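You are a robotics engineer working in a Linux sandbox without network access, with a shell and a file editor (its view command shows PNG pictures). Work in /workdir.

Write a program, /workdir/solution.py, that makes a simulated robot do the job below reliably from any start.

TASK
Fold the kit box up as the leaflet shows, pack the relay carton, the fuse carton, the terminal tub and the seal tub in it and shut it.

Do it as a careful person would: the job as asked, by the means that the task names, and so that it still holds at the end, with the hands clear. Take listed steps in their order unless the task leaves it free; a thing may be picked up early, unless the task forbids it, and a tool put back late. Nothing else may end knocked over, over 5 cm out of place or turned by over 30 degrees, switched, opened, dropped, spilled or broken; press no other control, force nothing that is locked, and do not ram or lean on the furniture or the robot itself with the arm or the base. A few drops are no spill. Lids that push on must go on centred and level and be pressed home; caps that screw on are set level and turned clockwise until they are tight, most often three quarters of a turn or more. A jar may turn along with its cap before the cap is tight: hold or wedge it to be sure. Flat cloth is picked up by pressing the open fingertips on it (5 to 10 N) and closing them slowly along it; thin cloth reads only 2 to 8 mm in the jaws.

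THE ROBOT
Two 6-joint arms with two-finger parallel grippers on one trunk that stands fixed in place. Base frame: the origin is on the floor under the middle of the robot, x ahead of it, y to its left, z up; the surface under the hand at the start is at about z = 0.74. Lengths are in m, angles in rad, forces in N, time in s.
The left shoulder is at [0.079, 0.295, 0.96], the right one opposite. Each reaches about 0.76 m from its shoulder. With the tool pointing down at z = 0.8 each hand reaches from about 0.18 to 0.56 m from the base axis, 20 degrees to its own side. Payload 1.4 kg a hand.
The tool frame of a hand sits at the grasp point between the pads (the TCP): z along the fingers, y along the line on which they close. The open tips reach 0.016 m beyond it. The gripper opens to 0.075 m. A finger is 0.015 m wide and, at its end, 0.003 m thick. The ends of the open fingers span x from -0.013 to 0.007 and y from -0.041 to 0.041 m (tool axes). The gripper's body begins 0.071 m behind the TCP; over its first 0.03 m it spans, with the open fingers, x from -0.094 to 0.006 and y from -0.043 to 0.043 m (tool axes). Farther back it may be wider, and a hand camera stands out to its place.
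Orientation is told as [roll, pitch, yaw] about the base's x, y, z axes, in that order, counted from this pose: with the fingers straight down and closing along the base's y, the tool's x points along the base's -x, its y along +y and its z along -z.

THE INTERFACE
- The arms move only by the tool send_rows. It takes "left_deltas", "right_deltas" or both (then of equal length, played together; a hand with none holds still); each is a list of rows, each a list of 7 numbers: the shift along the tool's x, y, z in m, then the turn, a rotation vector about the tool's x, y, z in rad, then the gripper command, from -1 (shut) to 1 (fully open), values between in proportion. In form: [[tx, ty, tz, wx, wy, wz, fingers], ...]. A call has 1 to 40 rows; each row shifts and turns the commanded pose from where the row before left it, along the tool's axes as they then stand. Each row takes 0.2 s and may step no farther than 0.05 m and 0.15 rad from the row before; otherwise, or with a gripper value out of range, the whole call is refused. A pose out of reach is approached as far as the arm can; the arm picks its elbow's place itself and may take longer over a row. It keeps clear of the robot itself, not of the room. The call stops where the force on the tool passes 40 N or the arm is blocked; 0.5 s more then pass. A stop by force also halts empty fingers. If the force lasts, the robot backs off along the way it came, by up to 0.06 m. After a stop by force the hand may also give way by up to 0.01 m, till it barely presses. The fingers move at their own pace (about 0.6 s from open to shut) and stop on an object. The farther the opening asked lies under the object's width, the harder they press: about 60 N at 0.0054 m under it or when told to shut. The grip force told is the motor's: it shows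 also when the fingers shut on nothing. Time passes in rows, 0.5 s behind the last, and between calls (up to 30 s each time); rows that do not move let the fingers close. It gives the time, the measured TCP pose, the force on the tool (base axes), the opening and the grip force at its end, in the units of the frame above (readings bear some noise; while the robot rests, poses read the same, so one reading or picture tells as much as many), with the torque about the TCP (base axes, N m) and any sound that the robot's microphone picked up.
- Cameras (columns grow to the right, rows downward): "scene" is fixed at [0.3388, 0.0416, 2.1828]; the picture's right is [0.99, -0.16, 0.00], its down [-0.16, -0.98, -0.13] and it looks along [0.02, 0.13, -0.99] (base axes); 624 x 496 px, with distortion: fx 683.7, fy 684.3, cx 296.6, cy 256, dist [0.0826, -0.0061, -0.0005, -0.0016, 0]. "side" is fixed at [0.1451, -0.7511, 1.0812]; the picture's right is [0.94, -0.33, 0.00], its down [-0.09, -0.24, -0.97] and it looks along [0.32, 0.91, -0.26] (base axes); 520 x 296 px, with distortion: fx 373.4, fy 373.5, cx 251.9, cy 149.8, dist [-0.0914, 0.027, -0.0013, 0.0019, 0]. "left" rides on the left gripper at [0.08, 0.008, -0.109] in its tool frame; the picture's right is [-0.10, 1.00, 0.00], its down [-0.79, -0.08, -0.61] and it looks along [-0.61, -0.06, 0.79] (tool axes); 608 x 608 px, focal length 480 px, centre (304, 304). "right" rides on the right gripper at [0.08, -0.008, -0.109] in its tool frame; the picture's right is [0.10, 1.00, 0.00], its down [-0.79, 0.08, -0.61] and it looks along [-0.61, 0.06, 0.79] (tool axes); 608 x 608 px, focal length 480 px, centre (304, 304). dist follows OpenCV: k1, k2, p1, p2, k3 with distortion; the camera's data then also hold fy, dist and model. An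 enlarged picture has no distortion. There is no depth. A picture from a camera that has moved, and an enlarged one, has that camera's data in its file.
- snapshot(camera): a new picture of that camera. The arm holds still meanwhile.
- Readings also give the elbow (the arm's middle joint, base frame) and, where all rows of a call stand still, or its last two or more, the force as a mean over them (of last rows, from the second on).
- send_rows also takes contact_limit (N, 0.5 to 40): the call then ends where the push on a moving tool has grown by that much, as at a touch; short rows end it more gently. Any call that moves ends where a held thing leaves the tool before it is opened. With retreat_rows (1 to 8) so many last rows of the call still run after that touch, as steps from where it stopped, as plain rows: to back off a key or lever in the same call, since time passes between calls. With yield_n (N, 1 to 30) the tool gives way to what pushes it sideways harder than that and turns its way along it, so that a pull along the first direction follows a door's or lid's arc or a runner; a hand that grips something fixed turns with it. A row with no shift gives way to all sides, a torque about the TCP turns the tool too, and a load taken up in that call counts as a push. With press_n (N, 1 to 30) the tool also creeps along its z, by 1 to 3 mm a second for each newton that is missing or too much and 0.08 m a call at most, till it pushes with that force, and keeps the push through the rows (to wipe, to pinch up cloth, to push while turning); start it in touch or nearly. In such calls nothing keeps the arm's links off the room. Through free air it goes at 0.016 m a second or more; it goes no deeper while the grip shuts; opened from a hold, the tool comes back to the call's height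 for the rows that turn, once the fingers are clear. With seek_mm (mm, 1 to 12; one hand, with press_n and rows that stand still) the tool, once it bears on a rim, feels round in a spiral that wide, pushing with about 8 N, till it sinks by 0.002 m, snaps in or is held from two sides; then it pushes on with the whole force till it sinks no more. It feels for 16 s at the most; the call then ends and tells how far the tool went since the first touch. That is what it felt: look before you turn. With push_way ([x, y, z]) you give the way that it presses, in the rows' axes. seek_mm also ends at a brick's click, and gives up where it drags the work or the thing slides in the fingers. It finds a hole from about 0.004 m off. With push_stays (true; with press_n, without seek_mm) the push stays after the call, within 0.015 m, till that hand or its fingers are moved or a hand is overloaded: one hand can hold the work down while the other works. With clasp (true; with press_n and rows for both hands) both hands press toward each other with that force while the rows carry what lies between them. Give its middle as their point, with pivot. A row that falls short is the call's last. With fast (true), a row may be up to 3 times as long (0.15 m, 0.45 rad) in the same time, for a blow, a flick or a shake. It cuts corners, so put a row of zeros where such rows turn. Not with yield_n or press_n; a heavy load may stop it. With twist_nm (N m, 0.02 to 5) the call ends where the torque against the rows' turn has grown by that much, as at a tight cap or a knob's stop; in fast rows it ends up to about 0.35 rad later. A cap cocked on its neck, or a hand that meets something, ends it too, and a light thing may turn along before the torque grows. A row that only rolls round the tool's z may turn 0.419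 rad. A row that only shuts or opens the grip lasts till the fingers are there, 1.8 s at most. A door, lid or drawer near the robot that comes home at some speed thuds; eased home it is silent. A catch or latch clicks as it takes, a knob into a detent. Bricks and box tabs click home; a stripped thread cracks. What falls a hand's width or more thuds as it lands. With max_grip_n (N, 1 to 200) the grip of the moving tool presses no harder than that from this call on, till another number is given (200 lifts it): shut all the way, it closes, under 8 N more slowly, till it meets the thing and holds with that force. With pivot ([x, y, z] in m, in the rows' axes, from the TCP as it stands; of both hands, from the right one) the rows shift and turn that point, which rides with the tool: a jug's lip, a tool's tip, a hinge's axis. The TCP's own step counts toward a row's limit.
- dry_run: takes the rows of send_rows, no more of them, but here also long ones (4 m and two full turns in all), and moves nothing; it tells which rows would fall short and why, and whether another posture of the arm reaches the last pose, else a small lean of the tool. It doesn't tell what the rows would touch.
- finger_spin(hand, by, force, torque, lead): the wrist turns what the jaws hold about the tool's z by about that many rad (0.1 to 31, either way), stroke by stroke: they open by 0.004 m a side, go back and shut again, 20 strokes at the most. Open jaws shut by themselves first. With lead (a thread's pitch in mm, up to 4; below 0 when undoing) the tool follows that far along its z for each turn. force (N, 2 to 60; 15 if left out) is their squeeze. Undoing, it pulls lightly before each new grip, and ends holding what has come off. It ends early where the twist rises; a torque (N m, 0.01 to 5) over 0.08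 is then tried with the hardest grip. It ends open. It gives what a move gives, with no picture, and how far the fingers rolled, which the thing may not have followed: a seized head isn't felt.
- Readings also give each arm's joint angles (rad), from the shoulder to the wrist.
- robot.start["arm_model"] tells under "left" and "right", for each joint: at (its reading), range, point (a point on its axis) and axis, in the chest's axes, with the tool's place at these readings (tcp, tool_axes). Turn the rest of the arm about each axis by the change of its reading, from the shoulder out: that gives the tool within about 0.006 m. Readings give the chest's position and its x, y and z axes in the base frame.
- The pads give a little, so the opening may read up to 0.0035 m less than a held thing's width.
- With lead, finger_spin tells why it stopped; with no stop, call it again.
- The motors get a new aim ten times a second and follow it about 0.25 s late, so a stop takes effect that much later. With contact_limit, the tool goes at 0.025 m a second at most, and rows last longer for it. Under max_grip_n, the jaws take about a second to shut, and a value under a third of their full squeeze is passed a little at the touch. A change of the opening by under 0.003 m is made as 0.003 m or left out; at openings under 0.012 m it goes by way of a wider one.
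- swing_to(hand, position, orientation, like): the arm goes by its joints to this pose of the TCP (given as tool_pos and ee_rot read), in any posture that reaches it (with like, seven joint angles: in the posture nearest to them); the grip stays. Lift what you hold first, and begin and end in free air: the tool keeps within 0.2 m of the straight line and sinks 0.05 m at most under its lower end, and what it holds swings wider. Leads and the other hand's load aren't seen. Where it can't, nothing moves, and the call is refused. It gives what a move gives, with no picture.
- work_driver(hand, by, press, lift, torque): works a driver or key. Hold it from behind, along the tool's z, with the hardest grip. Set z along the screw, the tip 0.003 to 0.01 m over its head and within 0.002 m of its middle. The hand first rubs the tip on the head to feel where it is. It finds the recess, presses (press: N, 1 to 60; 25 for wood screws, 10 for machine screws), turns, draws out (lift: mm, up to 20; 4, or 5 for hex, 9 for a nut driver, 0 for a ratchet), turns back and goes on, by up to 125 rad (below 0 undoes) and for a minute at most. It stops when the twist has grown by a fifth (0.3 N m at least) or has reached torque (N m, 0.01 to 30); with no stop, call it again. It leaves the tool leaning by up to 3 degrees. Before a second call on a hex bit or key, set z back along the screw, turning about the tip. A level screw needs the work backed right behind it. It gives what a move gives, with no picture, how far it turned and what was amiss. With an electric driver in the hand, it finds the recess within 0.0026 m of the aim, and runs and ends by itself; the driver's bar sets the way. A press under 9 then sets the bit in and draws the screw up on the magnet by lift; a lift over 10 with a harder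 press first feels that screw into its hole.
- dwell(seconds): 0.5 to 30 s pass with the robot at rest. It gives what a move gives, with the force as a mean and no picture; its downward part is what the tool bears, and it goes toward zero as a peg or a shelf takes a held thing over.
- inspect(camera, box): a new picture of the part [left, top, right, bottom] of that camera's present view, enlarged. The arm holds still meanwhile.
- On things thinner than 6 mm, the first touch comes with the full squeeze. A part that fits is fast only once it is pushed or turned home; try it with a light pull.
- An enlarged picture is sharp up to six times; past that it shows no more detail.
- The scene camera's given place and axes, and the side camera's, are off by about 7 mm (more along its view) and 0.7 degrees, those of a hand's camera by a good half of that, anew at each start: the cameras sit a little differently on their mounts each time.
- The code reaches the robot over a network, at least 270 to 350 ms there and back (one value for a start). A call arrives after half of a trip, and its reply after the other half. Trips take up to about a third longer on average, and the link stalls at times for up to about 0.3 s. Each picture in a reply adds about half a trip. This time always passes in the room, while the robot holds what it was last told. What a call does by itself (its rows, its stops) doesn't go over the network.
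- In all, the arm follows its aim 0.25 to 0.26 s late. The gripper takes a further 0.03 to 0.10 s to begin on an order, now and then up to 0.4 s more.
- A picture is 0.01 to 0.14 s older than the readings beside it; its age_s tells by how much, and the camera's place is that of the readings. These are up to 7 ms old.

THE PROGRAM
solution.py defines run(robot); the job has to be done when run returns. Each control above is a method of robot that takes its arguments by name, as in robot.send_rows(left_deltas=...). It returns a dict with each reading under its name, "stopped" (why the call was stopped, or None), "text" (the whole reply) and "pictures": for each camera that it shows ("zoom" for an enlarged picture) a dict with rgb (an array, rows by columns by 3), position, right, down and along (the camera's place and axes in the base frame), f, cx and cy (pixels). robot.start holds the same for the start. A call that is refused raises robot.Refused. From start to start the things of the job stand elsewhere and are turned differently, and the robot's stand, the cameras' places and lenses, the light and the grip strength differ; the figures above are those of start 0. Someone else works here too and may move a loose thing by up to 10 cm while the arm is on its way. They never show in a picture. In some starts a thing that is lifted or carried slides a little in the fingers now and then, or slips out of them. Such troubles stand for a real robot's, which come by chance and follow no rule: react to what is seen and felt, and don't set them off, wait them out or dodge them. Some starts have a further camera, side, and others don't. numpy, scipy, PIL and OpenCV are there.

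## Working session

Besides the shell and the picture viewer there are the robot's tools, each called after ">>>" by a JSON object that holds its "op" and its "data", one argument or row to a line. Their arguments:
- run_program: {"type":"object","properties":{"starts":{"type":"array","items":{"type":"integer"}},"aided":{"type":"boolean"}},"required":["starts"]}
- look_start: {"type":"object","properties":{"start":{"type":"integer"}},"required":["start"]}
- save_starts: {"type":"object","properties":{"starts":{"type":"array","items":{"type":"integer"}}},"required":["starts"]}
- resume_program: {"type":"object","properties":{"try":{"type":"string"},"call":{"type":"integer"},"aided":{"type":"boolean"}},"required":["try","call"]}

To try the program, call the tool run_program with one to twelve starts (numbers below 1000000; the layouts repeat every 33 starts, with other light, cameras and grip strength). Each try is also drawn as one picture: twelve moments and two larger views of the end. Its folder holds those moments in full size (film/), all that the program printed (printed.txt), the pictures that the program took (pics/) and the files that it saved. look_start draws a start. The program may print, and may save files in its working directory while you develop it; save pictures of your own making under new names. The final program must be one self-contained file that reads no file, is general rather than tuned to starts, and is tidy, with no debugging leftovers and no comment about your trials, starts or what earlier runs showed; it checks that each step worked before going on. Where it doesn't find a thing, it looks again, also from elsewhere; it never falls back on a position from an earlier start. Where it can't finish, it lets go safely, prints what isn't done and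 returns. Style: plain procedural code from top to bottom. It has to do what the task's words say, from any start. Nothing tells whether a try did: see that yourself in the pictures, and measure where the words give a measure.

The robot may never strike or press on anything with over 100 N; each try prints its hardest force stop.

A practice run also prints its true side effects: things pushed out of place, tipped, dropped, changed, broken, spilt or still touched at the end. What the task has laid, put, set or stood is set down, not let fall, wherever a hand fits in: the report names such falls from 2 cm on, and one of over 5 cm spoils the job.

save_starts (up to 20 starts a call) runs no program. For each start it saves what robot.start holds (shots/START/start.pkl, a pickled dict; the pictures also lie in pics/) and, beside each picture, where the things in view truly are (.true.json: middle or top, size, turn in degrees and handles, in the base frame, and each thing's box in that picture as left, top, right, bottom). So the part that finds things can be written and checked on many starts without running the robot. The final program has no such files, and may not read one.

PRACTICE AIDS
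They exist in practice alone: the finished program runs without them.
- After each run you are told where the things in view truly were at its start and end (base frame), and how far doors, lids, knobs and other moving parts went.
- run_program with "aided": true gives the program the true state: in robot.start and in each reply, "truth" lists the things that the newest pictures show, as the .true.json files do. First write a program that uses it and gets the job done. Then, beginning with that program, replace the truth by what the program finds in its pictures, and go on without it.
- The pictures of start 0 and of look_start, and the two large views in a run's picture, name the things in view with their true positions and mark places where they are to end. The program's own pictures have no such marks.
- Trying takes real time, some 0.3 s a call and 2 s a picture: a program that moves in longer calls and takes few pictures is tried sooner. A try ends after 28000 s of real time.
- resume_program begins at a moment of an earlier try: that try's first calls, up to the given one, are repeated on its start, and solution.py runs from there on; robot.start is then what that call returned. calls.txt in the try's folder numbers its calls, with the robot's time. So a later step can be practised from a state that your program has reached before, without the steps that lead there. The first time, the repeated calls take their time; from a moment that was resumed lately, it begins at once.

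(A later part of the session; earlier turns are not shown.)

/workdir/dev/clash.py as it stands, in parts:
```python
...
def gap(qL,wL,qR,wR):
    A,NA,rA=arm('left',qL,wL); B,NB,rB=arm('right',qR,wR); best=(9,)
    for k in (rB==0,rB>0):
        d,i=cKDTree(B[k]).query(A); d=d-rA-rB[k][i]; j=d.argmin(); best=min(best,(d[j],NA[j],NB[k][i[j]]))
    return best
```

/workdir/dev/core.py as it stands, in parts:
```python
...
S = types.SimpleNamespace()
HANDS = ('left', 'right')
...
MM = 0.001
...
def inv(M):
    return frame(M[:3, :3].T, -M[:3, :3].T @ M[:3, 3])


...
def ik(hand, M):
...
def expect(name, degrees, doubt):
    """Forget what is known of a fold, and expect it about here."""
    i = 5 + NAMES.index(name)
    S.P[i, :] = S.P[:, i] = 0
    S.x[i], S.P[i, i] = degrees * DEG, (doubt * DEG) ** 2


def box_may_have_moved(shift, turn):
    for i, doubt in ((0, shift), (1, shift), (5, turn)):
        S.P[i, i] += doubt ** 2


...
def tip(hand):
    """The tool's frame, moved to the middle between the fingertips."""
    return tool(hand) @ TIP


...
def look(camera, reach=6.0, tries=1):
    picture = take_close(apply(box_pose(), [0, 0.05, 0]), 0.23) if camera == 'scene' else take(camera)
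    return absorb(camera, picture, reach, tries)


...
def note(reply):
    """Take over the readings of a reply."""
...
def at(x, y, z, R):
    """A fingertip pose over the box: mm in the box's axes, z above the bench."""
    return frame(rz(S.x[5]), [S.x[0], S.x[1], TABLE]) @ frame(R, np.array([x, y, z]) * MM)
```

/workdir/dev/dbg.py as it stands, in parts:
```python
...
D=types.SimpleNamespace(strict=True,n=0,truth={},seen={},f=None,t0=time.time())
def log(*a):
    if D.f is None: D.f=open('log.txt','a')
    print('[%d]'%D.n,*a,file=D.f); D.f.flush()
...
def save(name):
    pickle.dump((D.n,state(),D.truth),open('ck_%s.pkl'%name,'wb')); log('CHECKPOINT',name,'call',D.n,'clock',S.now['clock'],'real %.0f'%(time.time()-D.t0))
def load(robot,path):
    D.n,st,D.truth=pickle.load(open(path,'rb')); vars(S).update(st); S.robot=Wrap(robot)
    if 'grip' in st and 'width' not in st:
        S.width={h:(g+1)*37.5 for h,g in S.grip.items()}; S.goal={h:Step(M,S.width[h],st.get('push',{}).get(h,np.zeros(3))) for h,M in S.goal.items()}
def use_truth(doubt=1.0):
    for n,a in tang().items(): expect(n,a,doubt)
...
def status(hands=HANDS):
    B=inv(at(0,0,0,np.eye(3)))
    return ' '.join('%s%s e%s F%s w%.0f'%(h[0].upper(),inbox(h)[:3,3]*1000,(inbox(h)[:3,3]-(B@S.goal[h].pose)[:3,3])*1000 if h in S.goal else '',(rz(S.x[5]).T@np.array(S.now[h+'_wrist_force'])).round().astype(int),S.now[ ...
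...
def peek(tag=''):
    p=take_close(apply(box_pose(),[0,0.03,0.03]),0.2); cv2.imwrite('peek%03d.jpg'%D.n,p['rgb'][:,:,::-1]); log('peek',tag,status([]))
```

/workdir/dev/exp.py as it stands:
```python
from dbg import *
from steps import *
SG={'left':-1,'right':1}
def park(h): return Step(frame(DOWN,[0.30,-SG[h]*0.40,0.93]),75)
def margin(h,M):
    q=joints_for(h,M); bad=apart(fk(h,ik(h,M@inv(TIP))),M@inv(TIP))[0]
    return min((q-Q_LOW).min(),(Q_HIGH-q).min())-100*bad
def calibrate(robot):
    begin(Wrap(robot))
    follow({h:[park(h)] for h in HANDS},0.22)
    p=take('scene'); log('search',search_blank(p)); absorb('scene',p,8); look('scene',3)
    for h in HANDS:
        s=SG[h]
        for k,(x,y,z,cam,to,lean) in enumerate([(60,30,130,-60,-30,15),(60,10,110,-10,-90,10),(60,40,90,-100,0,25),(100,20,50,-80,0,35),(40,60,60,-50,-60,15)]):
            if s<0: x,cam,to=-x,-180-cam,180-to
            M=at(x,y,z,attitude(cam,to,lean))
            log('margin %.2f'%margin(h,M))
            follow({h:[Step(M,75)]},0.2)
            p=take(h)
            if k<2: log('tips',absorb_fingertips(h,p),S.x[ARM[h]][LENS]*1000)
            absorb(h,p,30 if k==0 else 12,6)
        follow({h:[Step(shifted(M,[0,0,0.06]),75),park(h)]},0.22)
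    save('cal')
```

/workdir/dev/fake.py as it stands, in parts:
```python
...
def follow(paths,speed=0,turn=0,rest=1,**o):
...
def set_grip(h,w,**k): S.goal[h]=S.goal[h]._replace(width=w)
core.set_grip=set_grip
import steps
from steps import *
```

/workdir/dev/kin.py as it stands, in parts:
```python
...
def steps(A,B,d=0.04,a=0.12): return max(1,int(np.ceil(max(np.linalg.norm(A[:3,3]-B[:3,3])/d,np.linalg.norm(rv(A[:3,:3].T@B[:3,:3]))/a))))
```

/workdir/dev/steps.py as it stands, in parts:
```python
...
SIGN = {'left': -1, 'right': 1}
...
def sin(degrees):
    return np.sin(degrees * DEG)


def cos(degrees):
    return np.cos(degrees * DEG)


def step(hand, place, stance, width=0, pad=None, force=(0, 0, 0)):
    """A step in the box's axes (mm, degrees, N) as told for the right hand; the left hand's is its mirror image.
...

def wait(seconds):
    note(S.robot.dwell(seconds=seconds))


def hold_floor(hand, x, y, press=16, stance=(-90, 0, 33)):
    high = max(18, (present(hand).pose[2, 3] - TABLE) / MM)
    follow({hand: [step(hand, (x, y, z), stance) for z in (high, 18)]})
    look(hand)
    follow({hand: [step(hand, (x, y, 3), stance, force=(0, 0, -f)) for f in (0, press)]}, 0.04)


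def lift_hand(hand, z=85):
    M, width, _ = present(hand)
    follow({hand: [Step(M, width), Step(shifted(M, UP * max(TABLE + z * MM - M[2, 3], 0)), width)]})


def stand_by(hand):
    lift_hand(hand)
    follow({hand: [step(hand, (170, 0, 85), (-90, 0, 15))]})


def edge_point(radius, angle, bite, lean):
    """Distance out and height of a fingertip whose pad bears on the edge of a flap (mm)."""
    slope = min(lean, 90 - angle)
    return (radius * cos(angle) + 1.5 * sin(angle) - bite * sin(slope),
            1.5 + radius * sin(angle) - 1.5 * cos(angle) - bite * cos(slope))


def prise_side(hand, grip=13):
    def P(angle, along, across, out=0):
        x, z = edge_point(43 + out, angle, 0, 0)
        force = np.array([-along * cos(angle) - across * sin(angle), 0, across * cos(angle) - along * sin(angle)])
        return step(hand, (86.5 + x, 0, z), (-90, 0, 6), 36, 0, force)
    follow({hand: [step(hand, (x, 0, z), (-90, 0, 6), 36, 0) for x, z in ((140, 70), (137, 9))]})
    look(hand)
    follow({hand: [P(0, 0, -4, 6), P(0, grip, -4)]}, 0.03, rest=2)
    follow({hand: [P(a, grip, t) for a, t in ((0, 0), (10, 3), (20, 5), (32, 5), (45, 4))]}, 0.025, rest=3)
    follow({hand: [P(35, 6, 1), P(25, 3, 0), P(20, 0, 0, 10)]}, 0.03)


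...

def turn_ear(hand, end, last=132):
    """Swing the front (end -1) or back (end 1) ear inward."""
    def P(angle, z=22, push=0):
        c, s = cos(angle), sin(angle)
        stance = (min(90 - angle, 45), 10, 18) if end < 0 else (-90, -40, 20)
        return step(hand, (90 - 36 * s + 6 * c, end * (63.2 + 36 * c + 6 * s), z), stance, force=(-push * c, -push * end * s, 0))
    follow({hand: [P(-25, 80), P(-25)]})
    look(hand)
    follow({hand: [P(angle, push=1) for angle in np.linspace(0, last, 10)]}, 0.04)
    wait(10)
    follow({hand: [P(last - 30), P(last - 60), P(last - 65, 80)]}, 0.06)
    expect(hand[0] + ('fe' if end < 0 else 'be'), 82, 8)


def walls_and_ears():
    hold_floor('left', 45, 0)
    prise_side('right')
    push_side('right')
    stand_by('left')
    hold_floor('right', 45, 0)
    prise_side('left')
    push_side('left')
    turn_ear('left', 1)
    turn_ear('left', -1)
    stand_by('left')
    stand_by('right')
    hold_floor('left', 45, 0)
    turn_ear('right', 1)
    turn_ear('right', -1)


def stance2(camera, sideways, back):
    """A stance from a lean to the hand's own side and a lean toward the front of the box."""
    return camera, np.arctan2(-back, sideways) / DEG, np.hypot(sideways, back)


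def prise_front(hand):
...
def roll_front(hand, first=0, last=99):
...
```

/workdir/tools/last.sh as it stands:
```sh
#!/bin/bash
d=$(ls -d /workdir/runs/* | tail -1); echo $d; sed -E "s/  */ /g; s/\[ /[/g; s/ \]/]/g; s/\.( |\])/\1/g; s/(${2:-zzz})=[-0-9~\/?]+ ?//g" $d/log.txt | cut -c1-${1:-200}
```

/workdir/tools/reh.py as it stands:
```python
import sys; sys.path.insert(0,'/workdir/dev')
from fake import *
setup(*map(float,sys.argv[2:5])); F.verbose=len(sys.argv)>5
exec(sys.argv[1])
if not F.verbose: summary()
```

```bash
cd /workdir
python3 - <<'E'
s=open('dev/steps.py').read()
a=s.index('def prise_side'); b=s.index('def turn_ear')
s=s[:a]+'''def reached(hand):
    """Where the fingertips are, in the terms of step()."""
    return (inv(at(0, 0, 0, np.eye(3))) @ tip(hand))[:3, 3] / MM * [SIGN[hand], 1, 1]


def prise_side(hand, grip=13):
    def P(x, z, force=(0, 0, 0)):
        return step(hand, (x, 0, z), (-90, 0, 6), 36, 0, force)
    follow({hand: [P(140, 70), P(137, 9)]})
    look(hand)
    follow({hand: [P(135, 0, (0, 0, -4)), P(129, 0, (-grip, 0, -4))]}, 0.03, rest=2)
    for z in range(15, 40, 3):
        follow({hand: [P(129, z, (-grip, 0, 0))]}, 0.02, rest=0)
        if reached(hand)[2] > 22:
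            break
    x, _, z = reached(hand) + [18, 0, 0]
    follow({hand: [P(x, z), P(x, 62), P(142, 62), P(142, 9)]}, 0.1)


def push_side(hand):
    def P(angle, push):
        lean = np.interp(angle, (20, 90, 150), (25, 15, 5))
        out, z = edge_point(43, angle, np.interp(angle, (5, 60, 110), (3, 7, 10)), lean)
        rise = min(lean, 90 - angle)
        return step(hand, (86.5 + out, 0, max(z, 0)), (-90, 0, lean), 36, 0, (-push * cos(rise), 0, push * sin(rise)))
    follow({hand: [step(hand, (x, 0, 0), (-90, 0, 25), 36, 0, (-f, 0, -3)) for x, f in ((139, 0), (129, 7))]}, 0.03, rest=2)
    follow({hand: [P(a, np.interp(a, (20, 45, 70, 120, 135, 150), (8, 4, 3, 3, 5, 9))) for a in range(10, 151, 10)]}, 0.035)
    wait(25)
    back = [P(a, 0) for a in range(135, 65, -15)]
    follow({hand: back + [step(hand, (108, 0, 70), (-90, 0, 15), 36, 0)]}, 0.05)
    expect(hand[0] + 'side', 85, 6)


'''+s[b:]
s=s.replace("hold_floor('left', 45, 0)\n    prise","hold_floor('left', 45, 0, 20)\n    prise").replace("hold_floor('right', 45, 0)\n    prise","hold_floor('right', 45, 0, 20)\n    prise")
s=s.replace("def wait(seconds):\n    note(S.robot.dwell(seconds=seconds))","def wait(seconds):\n    note(S.robot.dwell(seconds=seconds))\n    core.trace('wait')")
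open('dev/steps.py','w').write(s)
s=open('dev/dbg.py').read()
s+="\ncore.trace=lambda tag: log(tag,status([]),'t%.0f real %.0f'%(S.now['clock'],time.time()-D.t0))\n"
open('dev/dbg.py','w').write(s)
s=open('dev/fake.py').read()
s=s.replace("import steps","core.trace=lambda t:None\nimport steps")
open('dev/fake.py','w').write(s)
E
cat > solution.py <<'E'
import sys; sys.path.insert(0,'/workdir/dev')
from exp import *
def run(robot):
    load(robot,'/workdir/runs/011_start24/ck_cal.pkl')
    walls_and_ears()
    save('ears')
E
```

```text
(no output)
```

>>> {"op": "resume_program", "data": {
  "try": "011_start24",
  "call": 25,
  "aided": true
}}

```text
start 24: the program ran to its end; ended at 282 s after 59 calls; force stops 0; side effects: kit box is still touched; kit box left side is still touched; kit box left back ear is still touched; picture: runs/034_start24/film.png
truly, at the start (base frame, m): kit box middle [0.393, 0.037, 0.741], turned -81.0 degrees; relay carton middle [0.569, 0.239, 0.755], turned -139.0 degrees; kit box inside top [0.395, 0.038, 0.743], turned -81.0 degrees; fuse carton middle [0.562, 0.323, 0.75], turned -135.0 degrees; terminal tub middle [0.363, -0.221, 0.753], turned -41.0 degrees; seal tub middle [0.435, -0.215, 0.751], turned 36.0 degrees; kit box right front ear middle [0.321, -0.084, 0.741], turned to -0.0 degrees (shut 90.0, open 0.0); kit box right side middle [0.411, -0.069, 0.741], turned to 0.0 degrees (shut 90.0, open 0.0); kit box front wall middle [0.306, 0.023, 0.741], turned to -0.0 degrees (shut 90.0, open 0.0); kit box wall top middle [0.281, 0.019, 0.741], turned to -0.0 degrees (shut 90.0, open 0.0); kit box inner wall middle [0.257, 0.015, 0.741], turned to -0.0 degrees (shut 90.0, open 0.0); kit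 box right back ear middle [0.497, -0.055, 0.741], turned to 0.0 degrees (shut 90.0, open 0.0); kit box back wall middle [0.48, 0.052, 0.741], turned to -0.0 degrees (shut 90.0, open 0.0); kit box left front ear middle [0.286, 0.129, 0.741], turned to -0.0 degrees (shut 90.0, open 0.0); kit box left side middle [0.375, 0.144, 0.741], turned to 0.0 degrees (shut 90.0, open 0.0); kit box right lid wing middle [0.581, -0.031, 0.741], turned to 0.0 degrees (shut 90.0, open 0.0)
truly, at the end (base frame, m): kit box middle [0.394, 0.035, 0.741], turned -81.0 degrees; relay carton middle [0.569, 0.239, 0.755], turned -139.0 degrees; kit box inside top [0.396, 0.036, 0.743], turned -81.0 degrees; fuse carton middle [0.562, 0.323, 0.75], turned -135.0 degrees; terminal tub middle [0.363, -0.221, 0.753], turned -41.0 degrees; seal tub middle [0.435, -0.215, 0.751], turned 36.0 degrees; kit box left side middle [0.38, 0.126, 0.763], turned to 76.3 degrees (shut 90.0, open 0.0); kit box left front ear middle [0.321, 0.09, 0.769], turned to 87.8 degrees (shut 90.0, open 0.0); kit box left back ear middle [0.448, 0.112, 0.768], turned to 87.7 degrees (shut 90.0, open 0.0); kit box right front ear middle [0.34, -0.035, 0.765], turned to 88.4 degrees (shut 90.0, open 0.0); kit box front wall middle [0.307, 0.022, 0.742], turned to 0.0 degrees (shut 90.0, open 0.0); kit box back wall middle [0.482, 0.049, 0.741], turned to 0.0 degrees (shut 90.0, open 0.0); kit box right side middle [0.408, -0.052, 0.763], turned to 85.8 degrees (shut 90.0, open 0.0); kit box wall top middle [0.282, 0.018, 0.742], turned to -0.0 degrees (shut 90.0, open 0.0); kit box inner wall middle [0.258, 0.015, 0.742], turned to -0.0 degrees (shut 90.0, open 0.0); kit box right back ear middle [0.467, -0.018,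 0.765], turned to 88.7 degrees (shut 90.0, open 0.0)
truly, parts that move: kit box right front ear turns from 90 (shut) to 0 (open) degrees: -0 at the start, -23.7 to 147.8 on the way, 88.4 at the end; kit box right side turns from 90 (shut) to 0 (open) degrees: 0 at the start, 0 to 144.4 on the way, 85.8 at the end; kit box front wall turns from 90 (shut) to 0 (open) degrees: -0 at the start, -0 to -0 on the way, 0 at the end; kit box wall top turns from 90 (shut) to 0 (open) degrees: -0 at the start, -0 to -0 on the way, -0 at the end; kit box inner wall turns from 90 (shut) to 0 (open) degrees: -0 at the start, -0 to -0 on the way, -0 at the end; kit box right back ear turns from 90 (shut) to 0 (open) degrees: 0 at the start, -23.7 to 152.7 on the way, 88.7 at the end; kit box back wall turns from 90 (shut) to 0 (open) degrees: -0 at the start, -0 to -0 on the way, 0 at the end; kit box left front ear turns from 90 (shut) to 0 (open) degrees: -0 at the start, -27 to 147.2 on the way, 87.8 at the end
```

```bash
cd /workdir; tools/last.sh 170
```

```text
/workdir/runs/034_start24
[26] hold_floor L[-46.7 -2.3 15.5] e[-1.7 -2.3 -2.5] F[-1 0 2] w0 | (393 37 741 y-81 t0)
[27] look left True fit 0.84 n 436 0.1s jump [0.1 -0 0.2] box [384.8 34.1] -80.7 (393 37 741 y-81 t0) 
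[28] hold_floor L[-48.7 -2.1 3.5] e[-3.7 -2.1 0.5] F[-4 -1 26] w0 | (393 37 741 y-81 t0)
[29] prise_side R[120.1 0 11.4] e[1 0 0.5] F[1 0 1] w36 | (393 37 741 y-81 t0)
[30] look right True fit 0.90 n 378 0.1s jump [-0.8 -0.5 0] box [384.9 34] -80.7 (393 37 741 y-81 t0) 
[31] prise_side R[105.4 -3.2 3.6] e[-5.7 -3.2 1.8] F[16 -4 6] w38 | (393 37 741 y-81 t0)
[32] prise_side R[104.1 -3.3 11.1] e[-7 -3.3 -5.8] F[14 -1 -4] w37 | rside=9 (393 37 741 y-81 t0)
[33] prise_side R[104.1 -3 13.7] e[-7 -3 -6.2] F[12 -2 -3] w37 | rside=13 (393 38 741 y-81 t0)
[34] prise_side R[103.2 -2.8 17.3] e[-7.9 -2.8 -5.6] F[11 8 -4] w37 | rside=18 (393 38 741 y-81 t0)
[35] prise_side R[100.7 -3.1 23.7] e[-10.4 -3.1 -2.2] F[14 -3 -1] w37 | rside=28 (393 38 741 y-81 t0)
[36] prise_side R[125.8 -3.6 9.8] e[1.7 -3.6 -1.1] F[-1 0 1] w36 | rside=8 (393 38 741 y-81 t0)
[37] push_side R[108.1 2.1 10.3] e[-4.6 2.1 2.7] F[8 -3 5] w37 | rside=8 (393 38 741 y-81 t0)
[38] push_side R[43.1 1.6 25.6] e[2.4 1.6 4.7] F[7 -3 10] w36 | rside=139 rfe=-8 rbe=-8 (393 38 741 y-81 t0)
[39] wait | rside=144 rfe=-24 rbe=-24 (393 38 741 y-81 t0) t103 real 66
[40] push_side R[90.6 -1 71.4] e[0 -1 -3.2] F[-1 0 -2] w36 | rside=86 rfe=-10 rbe=-10 (393 38 741 y-81 t0)
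[41] lift_hand L[-44 0.9 89] e[1.1 0.9 4] F[2 4 -2] w0 | rside=86 rfe=-10 rbe=-10 (393 38 742 y-81 t0)
[42] stand_by L[-170.5 -1.3 85.5] e[-0.5 -1.3 0.5] F[2 3 -2] w0 | rside=86 rfe=-10 rbe=-10 (393 38 742 y-81 t0)
[43] hold_floor R[44.7 -1.1 17.6] e[-0.3 -1.1 -0.4] F[-1 1 0] w0 | rside=86 rfe=-10 rbe=-10 (393 38 742 y-81 t0)
[44] look right True fit 0.83 n 583 0.1s jump [1.1 -0.1 -0.7] box [384.7 34.2] -80.7 (393 38 742 y-81 t0) rside=84~5/86 rfe=-0~0/-10 rbe=-0~0/-10
[45] hold_floor R[47.3 -2.4 -0.2] e[2.3 -2.4 -3.2] F[0 0 23] w0 | rside=77 rfe=-10 rbe=-10 (393 38 741 y-81 t0)
[46] prise_side L[-119.8 -1 11.3] e[-0.7 -1 0.4] F[0 0 1] w36 | rside=77 rfe=-10 rbe=-10 (393 38 741 y-81 t0)
[47] look left True fit 0.87 n 371 0.1s jump [0.3 -0.5 0.4] box [384.6 34.3] -80.7 (393 38 741 y-81 t0) rside=84~5/77 rfe=-0~0/-10 rbe=-0~0/-10
[48] prise_side L[-107 -0.1 4] e[4.1 -0.1 2.2] F[-17 -3 6] w38 | rside=77 rfe=-10 rbe=-10 (393 37 741 y-81 t0)
[49] prise_side L[-106.3 -0.4 12.1] e[4.8 -0.4 -4.8] F[-15 -1 -3] w37 | rside=77 lside=11 rfe=-10 rbe=-10 (393 37 741 y-81 t0)
[50] prise_side L[-105.4 -0.6 15.1] e[5.7 -0.6 -4.8] F[-14 1 -2] w37 | rside=77 lside=15 rfe=-10 rbe=-10 (393 37 741 y-81 t0)
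[51] prise_side L[-104.4 -0.1 20] e[6.7 -0.1 -2.9] F[-13 0 -2] w37 | rside=77 lside=22 rfe=-10 rbe=-10 (393 37 741 y-81 t0)
[52] prise_side L[-102.1 -0.2 24.5] e[9 -0.2 -1.4] F[-13 -2 0] w37 | rside=77 lside=29 rfe=-10 rbe=-10 (393 37 741 y-81 t0)
[53] prise_side L[-122 -2.6 11.2] e[2.1 -2.6 0.3] F[1 -1 2] w36 | rside=77 lside=9 rfe=-10 rbe=-10 (393 37 741 y-81 t0)
[54] push_side L[-109 4.3 10.6] e[3.7 4.3 3] F[-8 -3 5] w37 | rside=77 lside=9 rfe=-10 rbe=-10 (393 37 741 y-81 t0)
[55] push_side L[-42.5 3.9 25.8] e[-1.7 3.9 5] F[-8 -4 11] w36 | rside=77 lside=140 rfe=-10 lfe=-11 rbe=-10 lbe=-11 (393 37 741 y-81 t0)
[56] wait | rside=76 lside=146 rfe=-10 lfe=-27 rbe=-10 lbe=-27 (393 36 741 y-81 t0) t163 real 130
[57] push_side L[-90.8 0.2 73.3] e[-0.2 0.2 -1.3] F[0 -1 -2] w36 | rside=76 lside=87 rfe=-10 lfe=-13 rbe=-10 lbe=-13 (393 36 741 y-81 t0)
[58] turn_ear L[-109.1 91.7 22.5] e[1.6 -1.6 0.5] F[0 1 2] w0 | rside=76 lside=87 rfe=-10 rbe=-10 lbe=-13 (393 36 741 y-81 t0)
[59] look left True fit 0.74 n 209 0.1s jump [-1.1 -0.3 -0.7] box [384.7 34.3] -80.7 (393 36 741 y-81 t0) rside=84~5/76 lside=84~5/87 rfe=-0~0/-10 rbe=-0~0/-10 lbe=-0~0/-
[60] turn_ear L[-63.7 55.7 24.4] e[-4.5 12.1 2.4] F[1 5 0] w0 | rside=76 lside=92 rfe=-10 rbe=-10 lbe=150 (393 36 741 y-81 t0)
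[61] wait | rside=76 lside=90 rfe=-10 rbe=-10 lbe=148 (393 36 741 y-81 t0) t186 real 157
[62] turn_ear L[-59.6 81.8 76] e[-0.4 -1 -4] F[0 -1 -2] w0 | rside=76 lside=87 rfe=-10 rbe=-10 lbe=88 (393 36 741 y-81 t0)
[63] turn_ear L[-112.6 -94.7 20.5] e[-2 -1.4 -1.5] F[0 1 1] w0 | rside=76 lside=87 rfe=-10 lfe=-13 rbe=-10 lbe=88 (393 36 741 y-81 t0)
[64] look left True fit 0.66 n 311 0.1s jump [-0.7 1.9 -0.3] box [384.5 34.4] -80.7 (393 36 741 y-81 t0) rside=81~5/76 lside=85~5/87 rfe=-0~0/-10 lfe=0~0/-13 rbe=-0~0/-10
[65] turn_ear L[-58.3 -47.9 22.8] e[0.9 -4.3 0.8] F[0 -5 4] w0 | rside=76 lside=90 rfe=-10 lfe=146 rbe=-10 lbe=88 (393 36 741 y-81 t0)
[66] wait | rside=76 lside=90 rfe=-10 lfe=147 rbe=-10 lbe=88 (393 36 741 y-81 t0) t212 real 187
[67] turn_ear L[-59.5 -82.9 78.7] e[-0.3 -0.1 -1.3] F[-1 -1 -2] w0 | rside=76 lside=85 rfe=-10 lfe=88 rbe=-10 lbe=88 (393 36 741 y-81 t0)
[68] lift_hand L[-59 -82.5 83.9] e[0.2 0.3 -1.1] F[-2 0 -1] w0 | rside=76 lside=85 rfe=-10 lfe=88 rbe=-10 lbe=88 (393 36 741 y-81 t0)
[69] stand_by L[-172.4 0.9 83.3] e[-2.4 0.9 -1.7] F[0 -1 1] w0 | rside=76 lside=85 rfe=-10 lfe=88 rbe=-10 lbe=88 (393 36 741 y-81 t0)
[70] lift_hand R[45.6 -0 85.8] e[0.4 -0.2 0.8] F[1 -1 -2] w0 | rside=76 lside=85 rfe=-10 lfe=88 rbe=-10 lbe=88 (393 36 742 y-81 t0)
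[71] stand_by R[171.4 0.1 83.4] e[1.4 0.1 -1.6] F[-1 0 -2] w0 | rside=76 lside=85 rfe=-10 lfe=88 rbe=-10 lbe=88 (393 36 742 y-81 t0)
[72] hold_floor L[-48.5 -2.7 16.8] e[-3.5 -2.7 -1.2] F[0 0 2] w0 | rside=76 lside=85 rfe=-10 lfe=88 rbe=-10 lbe=88 (393 36 742 y-81 t0)
[73] look left True fit 0.78 n 444 0.1s jump [-1.4 -0.8 0.3] box [384.5 34.3] -80.7 (393 36 742 y-81 t0) rside=71~3/76 lside=86~5/85 rfe=-0~0/-10 lfe=82~8/88 rbe=-0~0/-10
[74] hold_floor L[-47.1 -1.3 4.2] e[-2.1 -1.3 1.2] F[-3 -7 24] w0 | rside=76 lside=77 rfe=-10 lfe=88 rbe=-10 lbe=88 (393 36 741 y-81 t0)
[75] turn_ear R[110.3 94.2 22.6] e[-0.4 0.9 0.6] F[1 -2 1] w0 | rside=76 lside=77 lfe=88 rbe=-10 lbe=88 (393 36 741 y-81 t0)
[76] look right True fit 0.75 n 211 0.1s jump [-1.5 -1.3 -0.7] box [384.4 34.1] -80.7 (394 36 741 y-81 t0) rside=70~3/76 lside=86~5/77 lfe=82~8/88 rbe=-0~0/-10 lbe=82~8/8
[77] turn_ear R[66.9 51.4 21.1] e[7.6 7.8 -0.9] F[0 5 0] w0 | rside=86 lside=76 rfe=-10 lfe=88 rbe=153 lbe=88 (393 36 741 y-81 t0)
[78] wait | rside=85 lside=76 rfe=-10 lfe=88 rbe=150 lbe=88 (394 36 741 y-81 t0) t251 real 232
[79] turn_ear R[60.4 81.9 76.1] e[1.2 -0.9 -3.9] F[0 0 -2] w0 | rside=82 lside=76 lfe=88 rbe=89 lbe=88 (394 36 741 y-81 t0)
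[80] turn_ear R[112.3 -94.8 21] e[1.6 -1.5 -1] F[0 0 1] w0 | rside=82 lside=76 rfe=-10 lfe=88 rbe=89 lbe=88 (394 36 741 y-81 t0)
[81] look right True fit 0.73 n 248 0.1s jump [-1.7 2.4 1] box [384.6 34] -80.7 (394 36 741 y-81 t0) rside=71~3/82 lside=83~3/76 rfe=-0~0/-10 lfe=90~0/88 rbe=82~8/89 lbe=
[82] turn_ear R[62.2 -48.9 22.7] e[3 -5.4 0.7] F[0 -6 2] w0 | rside=90 lside=76 rfe=147 lfe=88 rbe=89 lbe=88 (394 36 741 y-81 t0)
[83] wait | rside=90 lside=76 rfe=148 lfe=88 rbe=89 lbe=88 (394 36 741 y-81 t0) t277 real 264
[84] turn_ear R[60.4 -83.3 79.7] e[1.2 -0.5 -0.3] F[1 1 -2] w0 | rside=86 lside=76 rfe=88 lfe=88 rbe=89 lbe=88 (394 35 741 y-81 t0)
[84] CHECKPOINT ears call 84 clock 281.7 real 270
```

```bash
cd /workdir
ls runs/024_start24 runs/029_start24; cat runs/024_start24/solution.py runs/029_start24/solution.py 2>/dev/null | head -60
python3 - <<'E'
s=open('dev/steps.py').read()
s=s.replace("stance=(-90, 0, 33)","stance=(-90, 0, 28)").replace("hold_floor('left', 45, 0","hold_floor('left', 34, 0").replace("hold_floor('right', 45, 0","hold_floor('right', 34, 0")
s=s.replace("    return (inv(at(0, 0, 0, np.eye(3))) @ tip(hand))","    return (inv(at(0, 0, 0, np.eye(3))) @ core.tip(hand))")
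open('dev/steps.py','w').write(s)
E
python3 tools/reh.py "walls_and_ears()" 0.427 0.0 -90
```

```text
runs/024_start24:
calls.txt
ck_held.pkl
ck_prised.pkl
ck_rolled.pkl
film
film.png
lag.pkl
log.txt
ov
peek109.jpg
pics
printed.txt
solution.py

runs/029_start24:
calls.txt
ck_side.pkl
film
film.png
lag.pkl
log.txt
ov
peek119.jpg
peek122.jpg
peek127.jpg
pics
printed.txt
solution.py
import sys; sys.path.insert(0,'/workdir/dev')
from exp import *
def run(robot):
    load(robot,'/workdir/runs/020_start24/ck_ears.pkl')
    use_truth(3)
    stand_by('left')
    h='right'
    P=lambda z,w: step(h,(86.5+z*.3,0,z),(-90,0,17),w)
    follow({h:[P(85,30),P(22,30)]}); set_grip(h,0); wait(.5)
    S.x[0],S.x[1],S.x[5]=0.42,0,-90*DEG
    follow({h:[P(22,0)]},0.04,0.3); set_grip(h,30); follow({h:[P(70,30)]})
    box_may_have_moved(0.01,0.1); look(h,20,4)
    stand_by('right'); look('scene',6)
    hold_floor('left',36,14,18,stance2(-45,35,-6))
    save('held')
    prise_front('right')
    save('prised')
    for k in range(0,11): roll_front('right',k,k+1)
    peek()
    save('rolled')
import sys; sys.path.insert(0,'/workdir/dev')
from exp import *
def run(robot):
    load(robot,'/workdir/runs/028_start24/ck_prised.pkl'); use_truth()
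    lift_hand('left')
    hold_side('left')
    save('side')
    for k in range(0,15):
        roll_front('right',k,k+1)
        if k in(10,12): peek()
    set_grip('right',0); wait(1); log(status()); peek()
    set_grip('right',30); lift_hand('right'); stand_by('right'); set_grip('left',30); stand_by('left'); peek()
    save('rolled')
hold_floor     j 0.45 l4@0 gap 186 body/body@0 x 108 fore z 57 body card 3 finger/lbe@0
prise_side     j 0.56 r4@0 gap 78 CMD finger/body@1 x 326 cam z 81 body 
push_side      j 0.65 l4@0 gap 35 finger/body@14 x 326 cam z 66 body 
lift_hand      j 0.79 l6@0 gap 83 finger/cam@0 x 312 finger z 57 body card 7 finger/rside@0
stand_by       j 0.64 l4@0 gap 101 finger/body@0 x 353 finger z 145 body 
turn_ear       j 0.30 l6@1 gap 32 finger/body@0 x 231 body z 89 body card -1 finger/rbe@1
```

```bash
cd /workdir; cat > solution.py <<'E'
import sys; sys.path.insert(0,'/workdir/dev')
from exp import *
def run(robot):
    load(robot,'/workdir/runs/034_start24/ck_ears.pkl')
    use_truth(3)
    stand_by('right'); lift_hand('left')
    h='left'
    P=lambda z,w,l=10: step(h,(86.5+z*sin(l),0,z),(-90,0,l),w)
    follow({h:[P(85,30),P(22,30)]}); set_grip(h,0); wait(.5)
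    S.x[0],S.x[1],S.x[5]=0.419,-0.003,-90*DEG
    follow({h:[P(22,0,-6)]},0.04,0.3); set_grip(h,30); follow({h:[P(22,30,0),P(70,30,0)]})
    box_may_have_moved(0.01,0.1); use_truth(3); look(h,20,4)
    hold_floor('left',33,14,18,stance2(-45,33,-6))
    save('held')
    prise_front('right')
    save('prised')
    roll_front('right',0,6)
    for k in range(6,15):
        roll_front('right',k,k+1)
        if k in(10,12): peek()
    set_grip('right',0); wait(1); log(status()); peek()
    save('rolled')
E
```

```text
(no output)
```

>>> {"op": "resume_program", "data": {
  "try": "034_start24",
  "call": 84,
  "aided": true
}}

```text
start 24: the program crashed; ended at 312 s after 14 calls; force stops 0; side effects: kit box is still touched; picture: runs/035_start24/film.png
truly, at the start (base frame, m): kit box middle [0.393, 0.037, 0.741], turned -81.0 degrees; relay carton middle [0.569, 0.239, 0.755], turned -139.0 degrees; kit box inside top [0.395, 0.038, 0.743], turned -81.0 degrees; fuse carton middle [0.562, 0.323, 0.75], turned -135.0 degrees; terminal tub middle [0.363, -0.221, 0.753], turned -41.0 degrees; seal tub middle [0.435, -0.215, 0.751], turned 36.0 degrees; kit box right front ear middle [0.321, -0.084, 0.741], turned to -0.0 degrees (shut 90.0, open 0.0); kit box right side middle [0.411, -0.069, 0.741], turned to 0.0 degrees (shut 90.0, open 0.0); kit box front wall middle [0.306, 0.023, 0.741], turned to -0.0 degrees (shut 90.0, open 0.0); kit box wall top middle [0.281, 0.019, 0.741], turned to -0.0 degrees (shut 90.0, open 0.0); kit box inner wall middle [0.257, 0.015, 0.741], turned to -0.0 degrees (shut 90.0, open 0.0); kit box right back ear middle [0.497, -0.055, 0.741], turned to 0.0 degrees (shut 90.0, open 0.0); kit box back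 wall middle [0.48, 0.052, 0.741], turned to -0.0 degrees (shut 90.0, open 0.0); kit box left front ear middle [0.286, 0.129, 0.741], turned to -0.0 degrees (shut 90.0, open 0.0); kit box left side middle [0.375, 0.144, 0.741], turned to 0.0 degrees (shut 90.0, open 0.0); kit box right lid wing middle [0.581, -0.031, 0.741], turned to 0.0 degrees (shut 90.0, open 0.0)
truly, at the end (base frame, m): kit box middle [0.431, 0.0, 0.741], turned -90.0 degrees; relay carton middle [0.569, 0.239, 0.755], turned -139.0 degrees; kit box inside top [0.433, 0.0, 0.743], turned -90.0 degrees; fuse carton middle [0.562, 0.323, 0.75], turned -135.0 degrees; terminal tub middle [0.363, -0.221, 0.753], turned -41.0 degrees; seal tub middle [0.435, -0.215, 0.751], turned 36.0 degrees; kit box left side middle [0.432, 0.087, 0.763], turned to 87.3 degrees (shut 90.0, open 0.0); kit box left back ear middle [0.496, 0.062, 0.764], turned to 87.2 degrees (shut 90.0, open 0.0); kit box left front ear middle [0.367, 0.06, 0.764], turned to 87.8 degrees (shut 90.0, open 0.0); kit box back wall middle [0.52, -0.001, 0.741], turned to 0.0 degrees (shut 90.0, open 0.0); kit box right front ear middle [0.367, -0.061, 0.765], turned to 88.3 degrees (shut 90.0, open 0.0); kit box inner wall middle [0.294, 0.0, 0.742], turned to -0.0 degrees (shut 90.0, open 0.0); kit box wall top middle [0.318, 0.0, 0.742], turned to -0.0 degrees (shut 90.0, open 0.0); kit box front wall middle [0.343, 0.0, 0.742], turned to 0.1 degrees (shut 90.0, open 0.0); kit box right back ear middle [0.495, -0.064, 0.765], turned to 88.6 degrees (shut 90.0, open 0.0); kit box right side middle [0.431, -0.089, 0.763], turned to 85.8 degrees (shut 90.0, open 0.0)
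truly, parts that move: kit box right front ear turns from 90 (shut) to 0 (open) degrees: -0 at the start, -23.7 to 147.8 on the way, 88.3 at the end; kit box right side turns from 90 (shut) to 0 (open) degrees: 0 at the start, 0 to 144.4 on the way, 85.8 at the end; kit box front wall turns from 90 (shut) to 0 (open) degrees: -0 at the start, -0 to 0.3 on the way, 0.1 at the end; kit box wall top turns from 90 (shut) to 0 (open) degrees: -0 at the start, -0 to -0 on the way, -0 at the end; kit box inner wall turns from 90 (shut) to 0 (open) degrees: -0 at the start, -0 to -0 on the way, -0 at the end; kit box right back ear turns from 90 (shut) to 0 (open) degrees: 0 at the start, -23.7 to 152.7 on the way, 88.6 at the end; kit box back wall turns from 90 (shut) to 0 (open) degrees: -0 at the start, -0 to 0.7 on the way, 0 at the end; kit box left front ear turns from 90 (shut) to 0 (open) degrees: -0 at the start, -27 to 147.2 on the way, 87.8 at the end
short
```

```bash
cd /workdir; tools/last.sh 190 'rbe|lbe'
```

```text
/workdir/runs/035_start24
[85] lift_hand R[60.5 -83 84.6] e[1.3 -0.2 -0.4] F[1 -1 -2] w0 | rside=86 lside=76 rfe=88 lfe=88 (394 35 741 y-81 t0)
[86] stand_by R[169.9 0.3 85.3] e[-0.1 0.3 0.3] F[-1 -2 0] w0 | rside=86 lside=76 rfe=88 lfe=88 (394 35 741 y-81 t0)
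[87] lift_hand L[-42.9 -0.3 84.1] e[2.3 -0.2 -0.9] F[0 0 -2] w0 | rside=86 lside=76 rfe=88 lfe=88 (394 35 742 y-81 t0)
[88] run L[-92.1 -2.6 21.3] e[-1.8 -2.6 -0.7] F[-1 1 1] w30 | rside=86 lside=76 rfe=88 lfe=88 (394 35 742 y-81 t0)
[90] wait | rside=86 lside=80 rfe=88 lfe=88 (395 37 742 y-81 t0) t296 real 288
[91] run L[-84.8 -0 28.4] e[-0.6 -0 6.4] F[-4 -6 1] w2 | rside=86 lside=92 rfe=88 lfe=88 (431 -1 745 y-90 t2)
[93] run L[-85.7 0.7 68.7] e[0.8 0.7 -1.3] F[1 0 -1] w30 | rside=86 lside=87 rfe=88 lfe=88 (431 0 742 y-90 t0)
[94] look left True fit 0.84 n 261 0.4s jump [1.2 -6.6 -0.4] box [424.7 -2.1] -90.4 (431 0 742 y-90 t0) rside=86~3/86 lside=89~0/87 rfe=88~3/88 lfe=88~3/88 
[95] hold_floor L[-34 13.6 18.5] e[-1 -0.4 0.5] F[1 0 2] w0 | rside=86 lside=87 rfe=88 lfe=88 (431 0 742 y-90 t0)
[96] look left True fit 0.80 n 317 0.1s jump [-1.8 0.8 -1.6] box [423.8 -2.9] -90.5 (431 0 742 y-90 t0) rside=86~3/86 lside=89~0/87 rfe=90~0/88 lfe=88~3/88 
[97] hold_floor L[-36.8 12.8 3.5] e[-3.8 -1.2 0.5] F[-3 -3 23] w0 | rside=86 lside=87 rfe=88 lfe=88 (431 0 741 y-90 t0)
[97] CHECKPOINT held call 97 clock 308.8 real 302
[98] TEXT ['right hand out of reach, approached as far as the arm can: row 12 (row 12: the arm would meet the other arm; short by 0.014 m and 0.105 rad)']
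```

```bash
cd /workdir; for h in "33,14,18,stance2(-45,33,-6)" "36,14,18,stance2(-45,35,-6)" "33,20,18,stance2(-35,33,-8)" "33,24,18,stance2(-25,30,-8)"; do echo $h; python3 tools/reh.py "folds(rside=86,lside=86,rfe=88,lfe=88,rbe=88,lbe=88); stand_by('right'); hold_floor('left',$h); prise_front('right'); roll_front('right')" 0.427 0.0 -90; done; grep -n "meet" -r runs/*/log.txt | cut -c1-220 | tail; cat tools/holder.py | head -40
```

```text
33,14,18,stance2(-45,33,-6)
lift_hand      j 0.47 r4@0 gap 569 fore/fore@0 x 80 fore z 244 body 
stand_by       j 0.53 r4@0 gap 485 finger/body@0 x 336 finger z 155 body 
hold_floor     j 0.38 l4@0 gap 144 body/body@1 x 106 fore z 52 body card 2 finger/lside@0
prise_front    j 0.70 r4@0 gap 69 CMD fore/body@3 x 161 wrist z 63 body 
roll_front     j 0.65 r3@0 gap 43 body/finger@11 x 158 wrist z 56 body card -1 finger/inner@1
36,14,18,stance2(-45,35,-6)
lift_hand      j 0.47 r4@0 gap 569 fore/fore@0 x 80 fore z 244 body 
stand_by       j 0.53 r4@0 gap 485 finger/body@0 x 336 finger z 155 body 
hold_floor     j 0.42 l4@0 gap 151 body/body@1 x 106 fore z 49 body card -1 finger/lside@0
prise_front    j 0.70 r4@0 gap 72 CMD fore/body@3 x 161 wrist z 63 body 
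roll_front     j 0.65 r3@0 gap 47 body/finger@11 x 158 wrist z 56 body card -1 finger/inner@1
33,20,18,stance2(-35,33,-8)
lift_hand      j 0.47 r4@0 gap 569 fore/fore@0 x 80 fore z 244 body 
stand_by       j 0.53 r4@0 gap 485 finger/body@0 x 336 finger z 155 body 
hold_floor     j 0.30 l4@0 gap 140 body/body@1 x 107 fore z 53 body card 4 finger/lside@0
prise_front    j 0.70 r4@0 gap 69 CMD fore/body@3 x 161 wrist z 63 body 
roll_front     j 0.65 r3@0 gap 43 body/finger@11 x 158 wrist z 56 body card -1 finger/inner@1
33,24,18,stance2(-25,30,-8)
lift_hand      j 0.47 r4@0 gap 569 fore/fore@0 x 80 fore z 244 body 
stand_by       j 0.53 r4@0 gap 485 finger/body@0 x 336 finger z 155 body 
hold_floor     j 0.24 l4@0 gap 132 body/body@1 x 106 fore z 59 body card 10 finger/lside@0
prise_front    j 0.70 r4@0 gap 58 body/finger@0 x 161 wrist z 63 body 
roll_front     j 0.65 r3@0 gap 36 body/finger@11 x 158 wrist z 56 body card -1 finger/inner@1
runs/009_start24/log.txt:43:[47] TEXT ['right hand out of reach, approached as far as the arm can: row 1 (row 1: the arm would meet the other arm; short by 0.026 m and 0.122 rad)']
runs/009_start24/log.txt:44:[48] TEXT ['right hand out of reach, approached as far as the arm can: row 1 (row 1: the arm would meet the other arm; short by 0.027 m and 0.122 rad)']
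runs/009_start24/log.txt:47:[50] TEXT ['right hand out of reach, approached as far as the arm can: row 1 (row 1: the arm would meet the other arm; short by 0.033 m and 0.122 rad)']
runs/009_start24/log.txt:48:[51] TEXT ['right hand out of reach, approached as far as the arm can: row 1 (row 1: the arm would meet the other arm; short by 0.045 m and 0.087 rad)']
runs/009_start24/log.txt:49:[52] TEXT ['right hand out of reach, approached as far as the arm can: row 1 (row 1: the arm would meet the other arm; short by 0.045 m and 0.087 rad)']
runs/009_start24/log.txt:50:[53] TEXT ['right hand out of reach, approached as far as the arm can: row 1 (row 1: the arm would meet the other arm; short by 0.046 m and 0.087 rad)']
runs/009_start24/log.txt:53:[55] TEXT ['right hand out of reach, approached as far as the arm can: row 1 (row 1: the arm would meet the other arm; short by 0.035 m and 0.087 rad)']
runs/017_start24/log.txt:8:[33] TEXT ['right hand out of reach, approached as far as the arm can: row 16 (row 16: the arm would meet the other arm; short by 0.006 m and 0.017 rad)']
runs/023_start24/log.txt:15:[96] TEXT ['right hand out of reach, approached as far as the arm can: row 16 (row 16: the arm would meet the other arm; short by 0.003 m and 0.017 rad)']
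runs/035_start24/log.txt:13:[98] TEXT ['right hand out of reach, approached as far as the arm can: row 12 (row 12: the arm would meet the other arm; short by 0.014 m and 0.105 rad)']
import sys; sys.path.insert(0,'/workdir/dev')
from fake import *
import fake,steps
from scipy.optimize import differential_evolution
def record(code):
    rec=[]; old=steps.follow
    def f(paths,*a,**k):
        for h,p in paths.items(): rec.extend((h,s) for s in p); S.goal[h]=p[-1]
    steps.follow=f; exec(code,vars(steps)|vars(fake)); steps.follow=old; return rec
def best_holder(code,poses,hand,bounds,state=ears,z=3,skip=(),extra=lambda v:0,width=0):
    trees=[]
    for p in poses:
        setup(*p); state(); pts=[];rods=[]
        for h,s in record(code):
            A,N,r=clash.arm(h,ik(h,s.pose@inv(TIP)),s.width); pts.append(A[r==0][::3]); rods.append(A[r>0])
        trees.append((cKDTree(np.vstack(pts)),cKDTree(np.vstack(rods))))
    def terms(v):
        out=[]
        for p,(t,tr) in zip(poses,trees):
            setup(*p); state(); s=step(hand,(v[0],v[1],z),stance2(*v[2:5]),width); q=ik(hand,s.pose@inv(TIP))
            m=np.minimum(q-Q_LOW,Q_HIGH-q); m[2]=min(m[2],q[2]+1.08)
            A,N,r=clash.arm(hand,q,width); A,N,r=A[::3],N[::3],r[::3]
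            g=min((t.query(A,distance_upper_bound=.12)[0]-r).min(),(tr.query(A,distance_upper_bound=.15)[0]-r).min()-.035,.1)
            out.append((g*1000,m.min(),min(card_gap(A,N,skip)[0],.05)*1000,(A[N!='finger',2].min()-TABLE)*1000))
        return np.min(out,0)
    def cost(v):
        g,m,c,zz=terms(v); return -min((g-35)/10,(m-.1)/.1,(c-5)/4,(zz-15)/10)+extra(v)
    r=differential_evolution(cost,bounds,popsize=6,maxiter=25,seed=0,polish=False)
    print(r.x,np.array2string(terms(r.x),precision=2))
if __name__=='__main__': exec(sys.argv[1])
```

View /workdir/runs/035_start24/film.png

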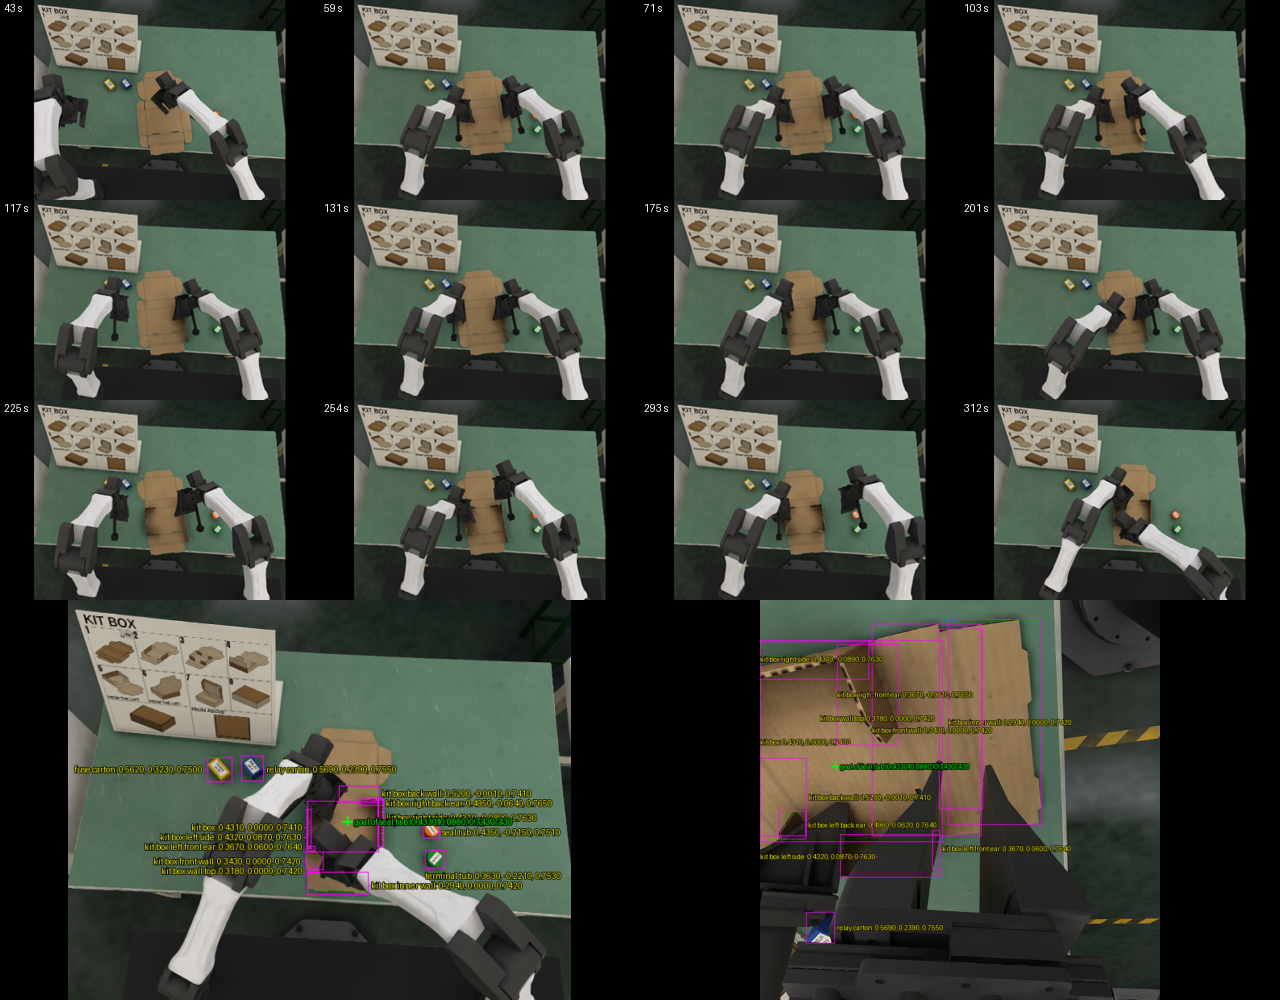

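```bash
cd /workdir; cat > tools/meet.py <<'E'
import sys,pickle,re,glob; sys.path.insert(0,'/workdir/dev')
from core import *
import clash
np.set_printoptions(precision=0,suppress=True)
def loadall(f):
    out={}
    with open(f,'rb') as h:
        while 1:
            try: r=pickle.load(h); out[r[0]]=r
            except EOFError: return out
for f in sorted(glob.glob('/workdir/runs/*/log.txt')):
    for l in open(f):
        if 'meet the other' in l:
            n=int(re.match(r'\[(\d+)',l)[1])
            try: R=loadall(f.replace('log.txt','lag.pkl'))
            except FileNotFoundError: continue
            if n in R:
                _,aim,q,rd=R[n]
                for tag,qq in (('read',q),('aim',{h:ik(h,aim[h]) for h in HANDS})):
                    g=clash.gap(qq['left'],rd['left_gripper_width']*1000,qq['right'],rd['right_gripper_width']*1000); print(f[14:17],n,tag,'%.0f'%(g[0]*1000),g[1:],l[-45:-3] if tag=='aim' else '')
            else: print(f[14:17],n,'no record')
E
python3 tools/meet.py; tail -3 runs/035_start24/calls.txt | cut -c1-600; ls runs/035_start24/film
```

```text
017 33 no record
023 96 no record
035 98 no record
96 306.0 s snapshot
97 308.8 s send_rows
98 312.1 s send_rows
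00_43s.png
01_59s.png
02_71s.png
03_103s.png
04_117s.png
05_131s.png
06_175s.png
07_201s.png
08_225s.png
09_254s.png
10_293s.png
11_312s.png
```

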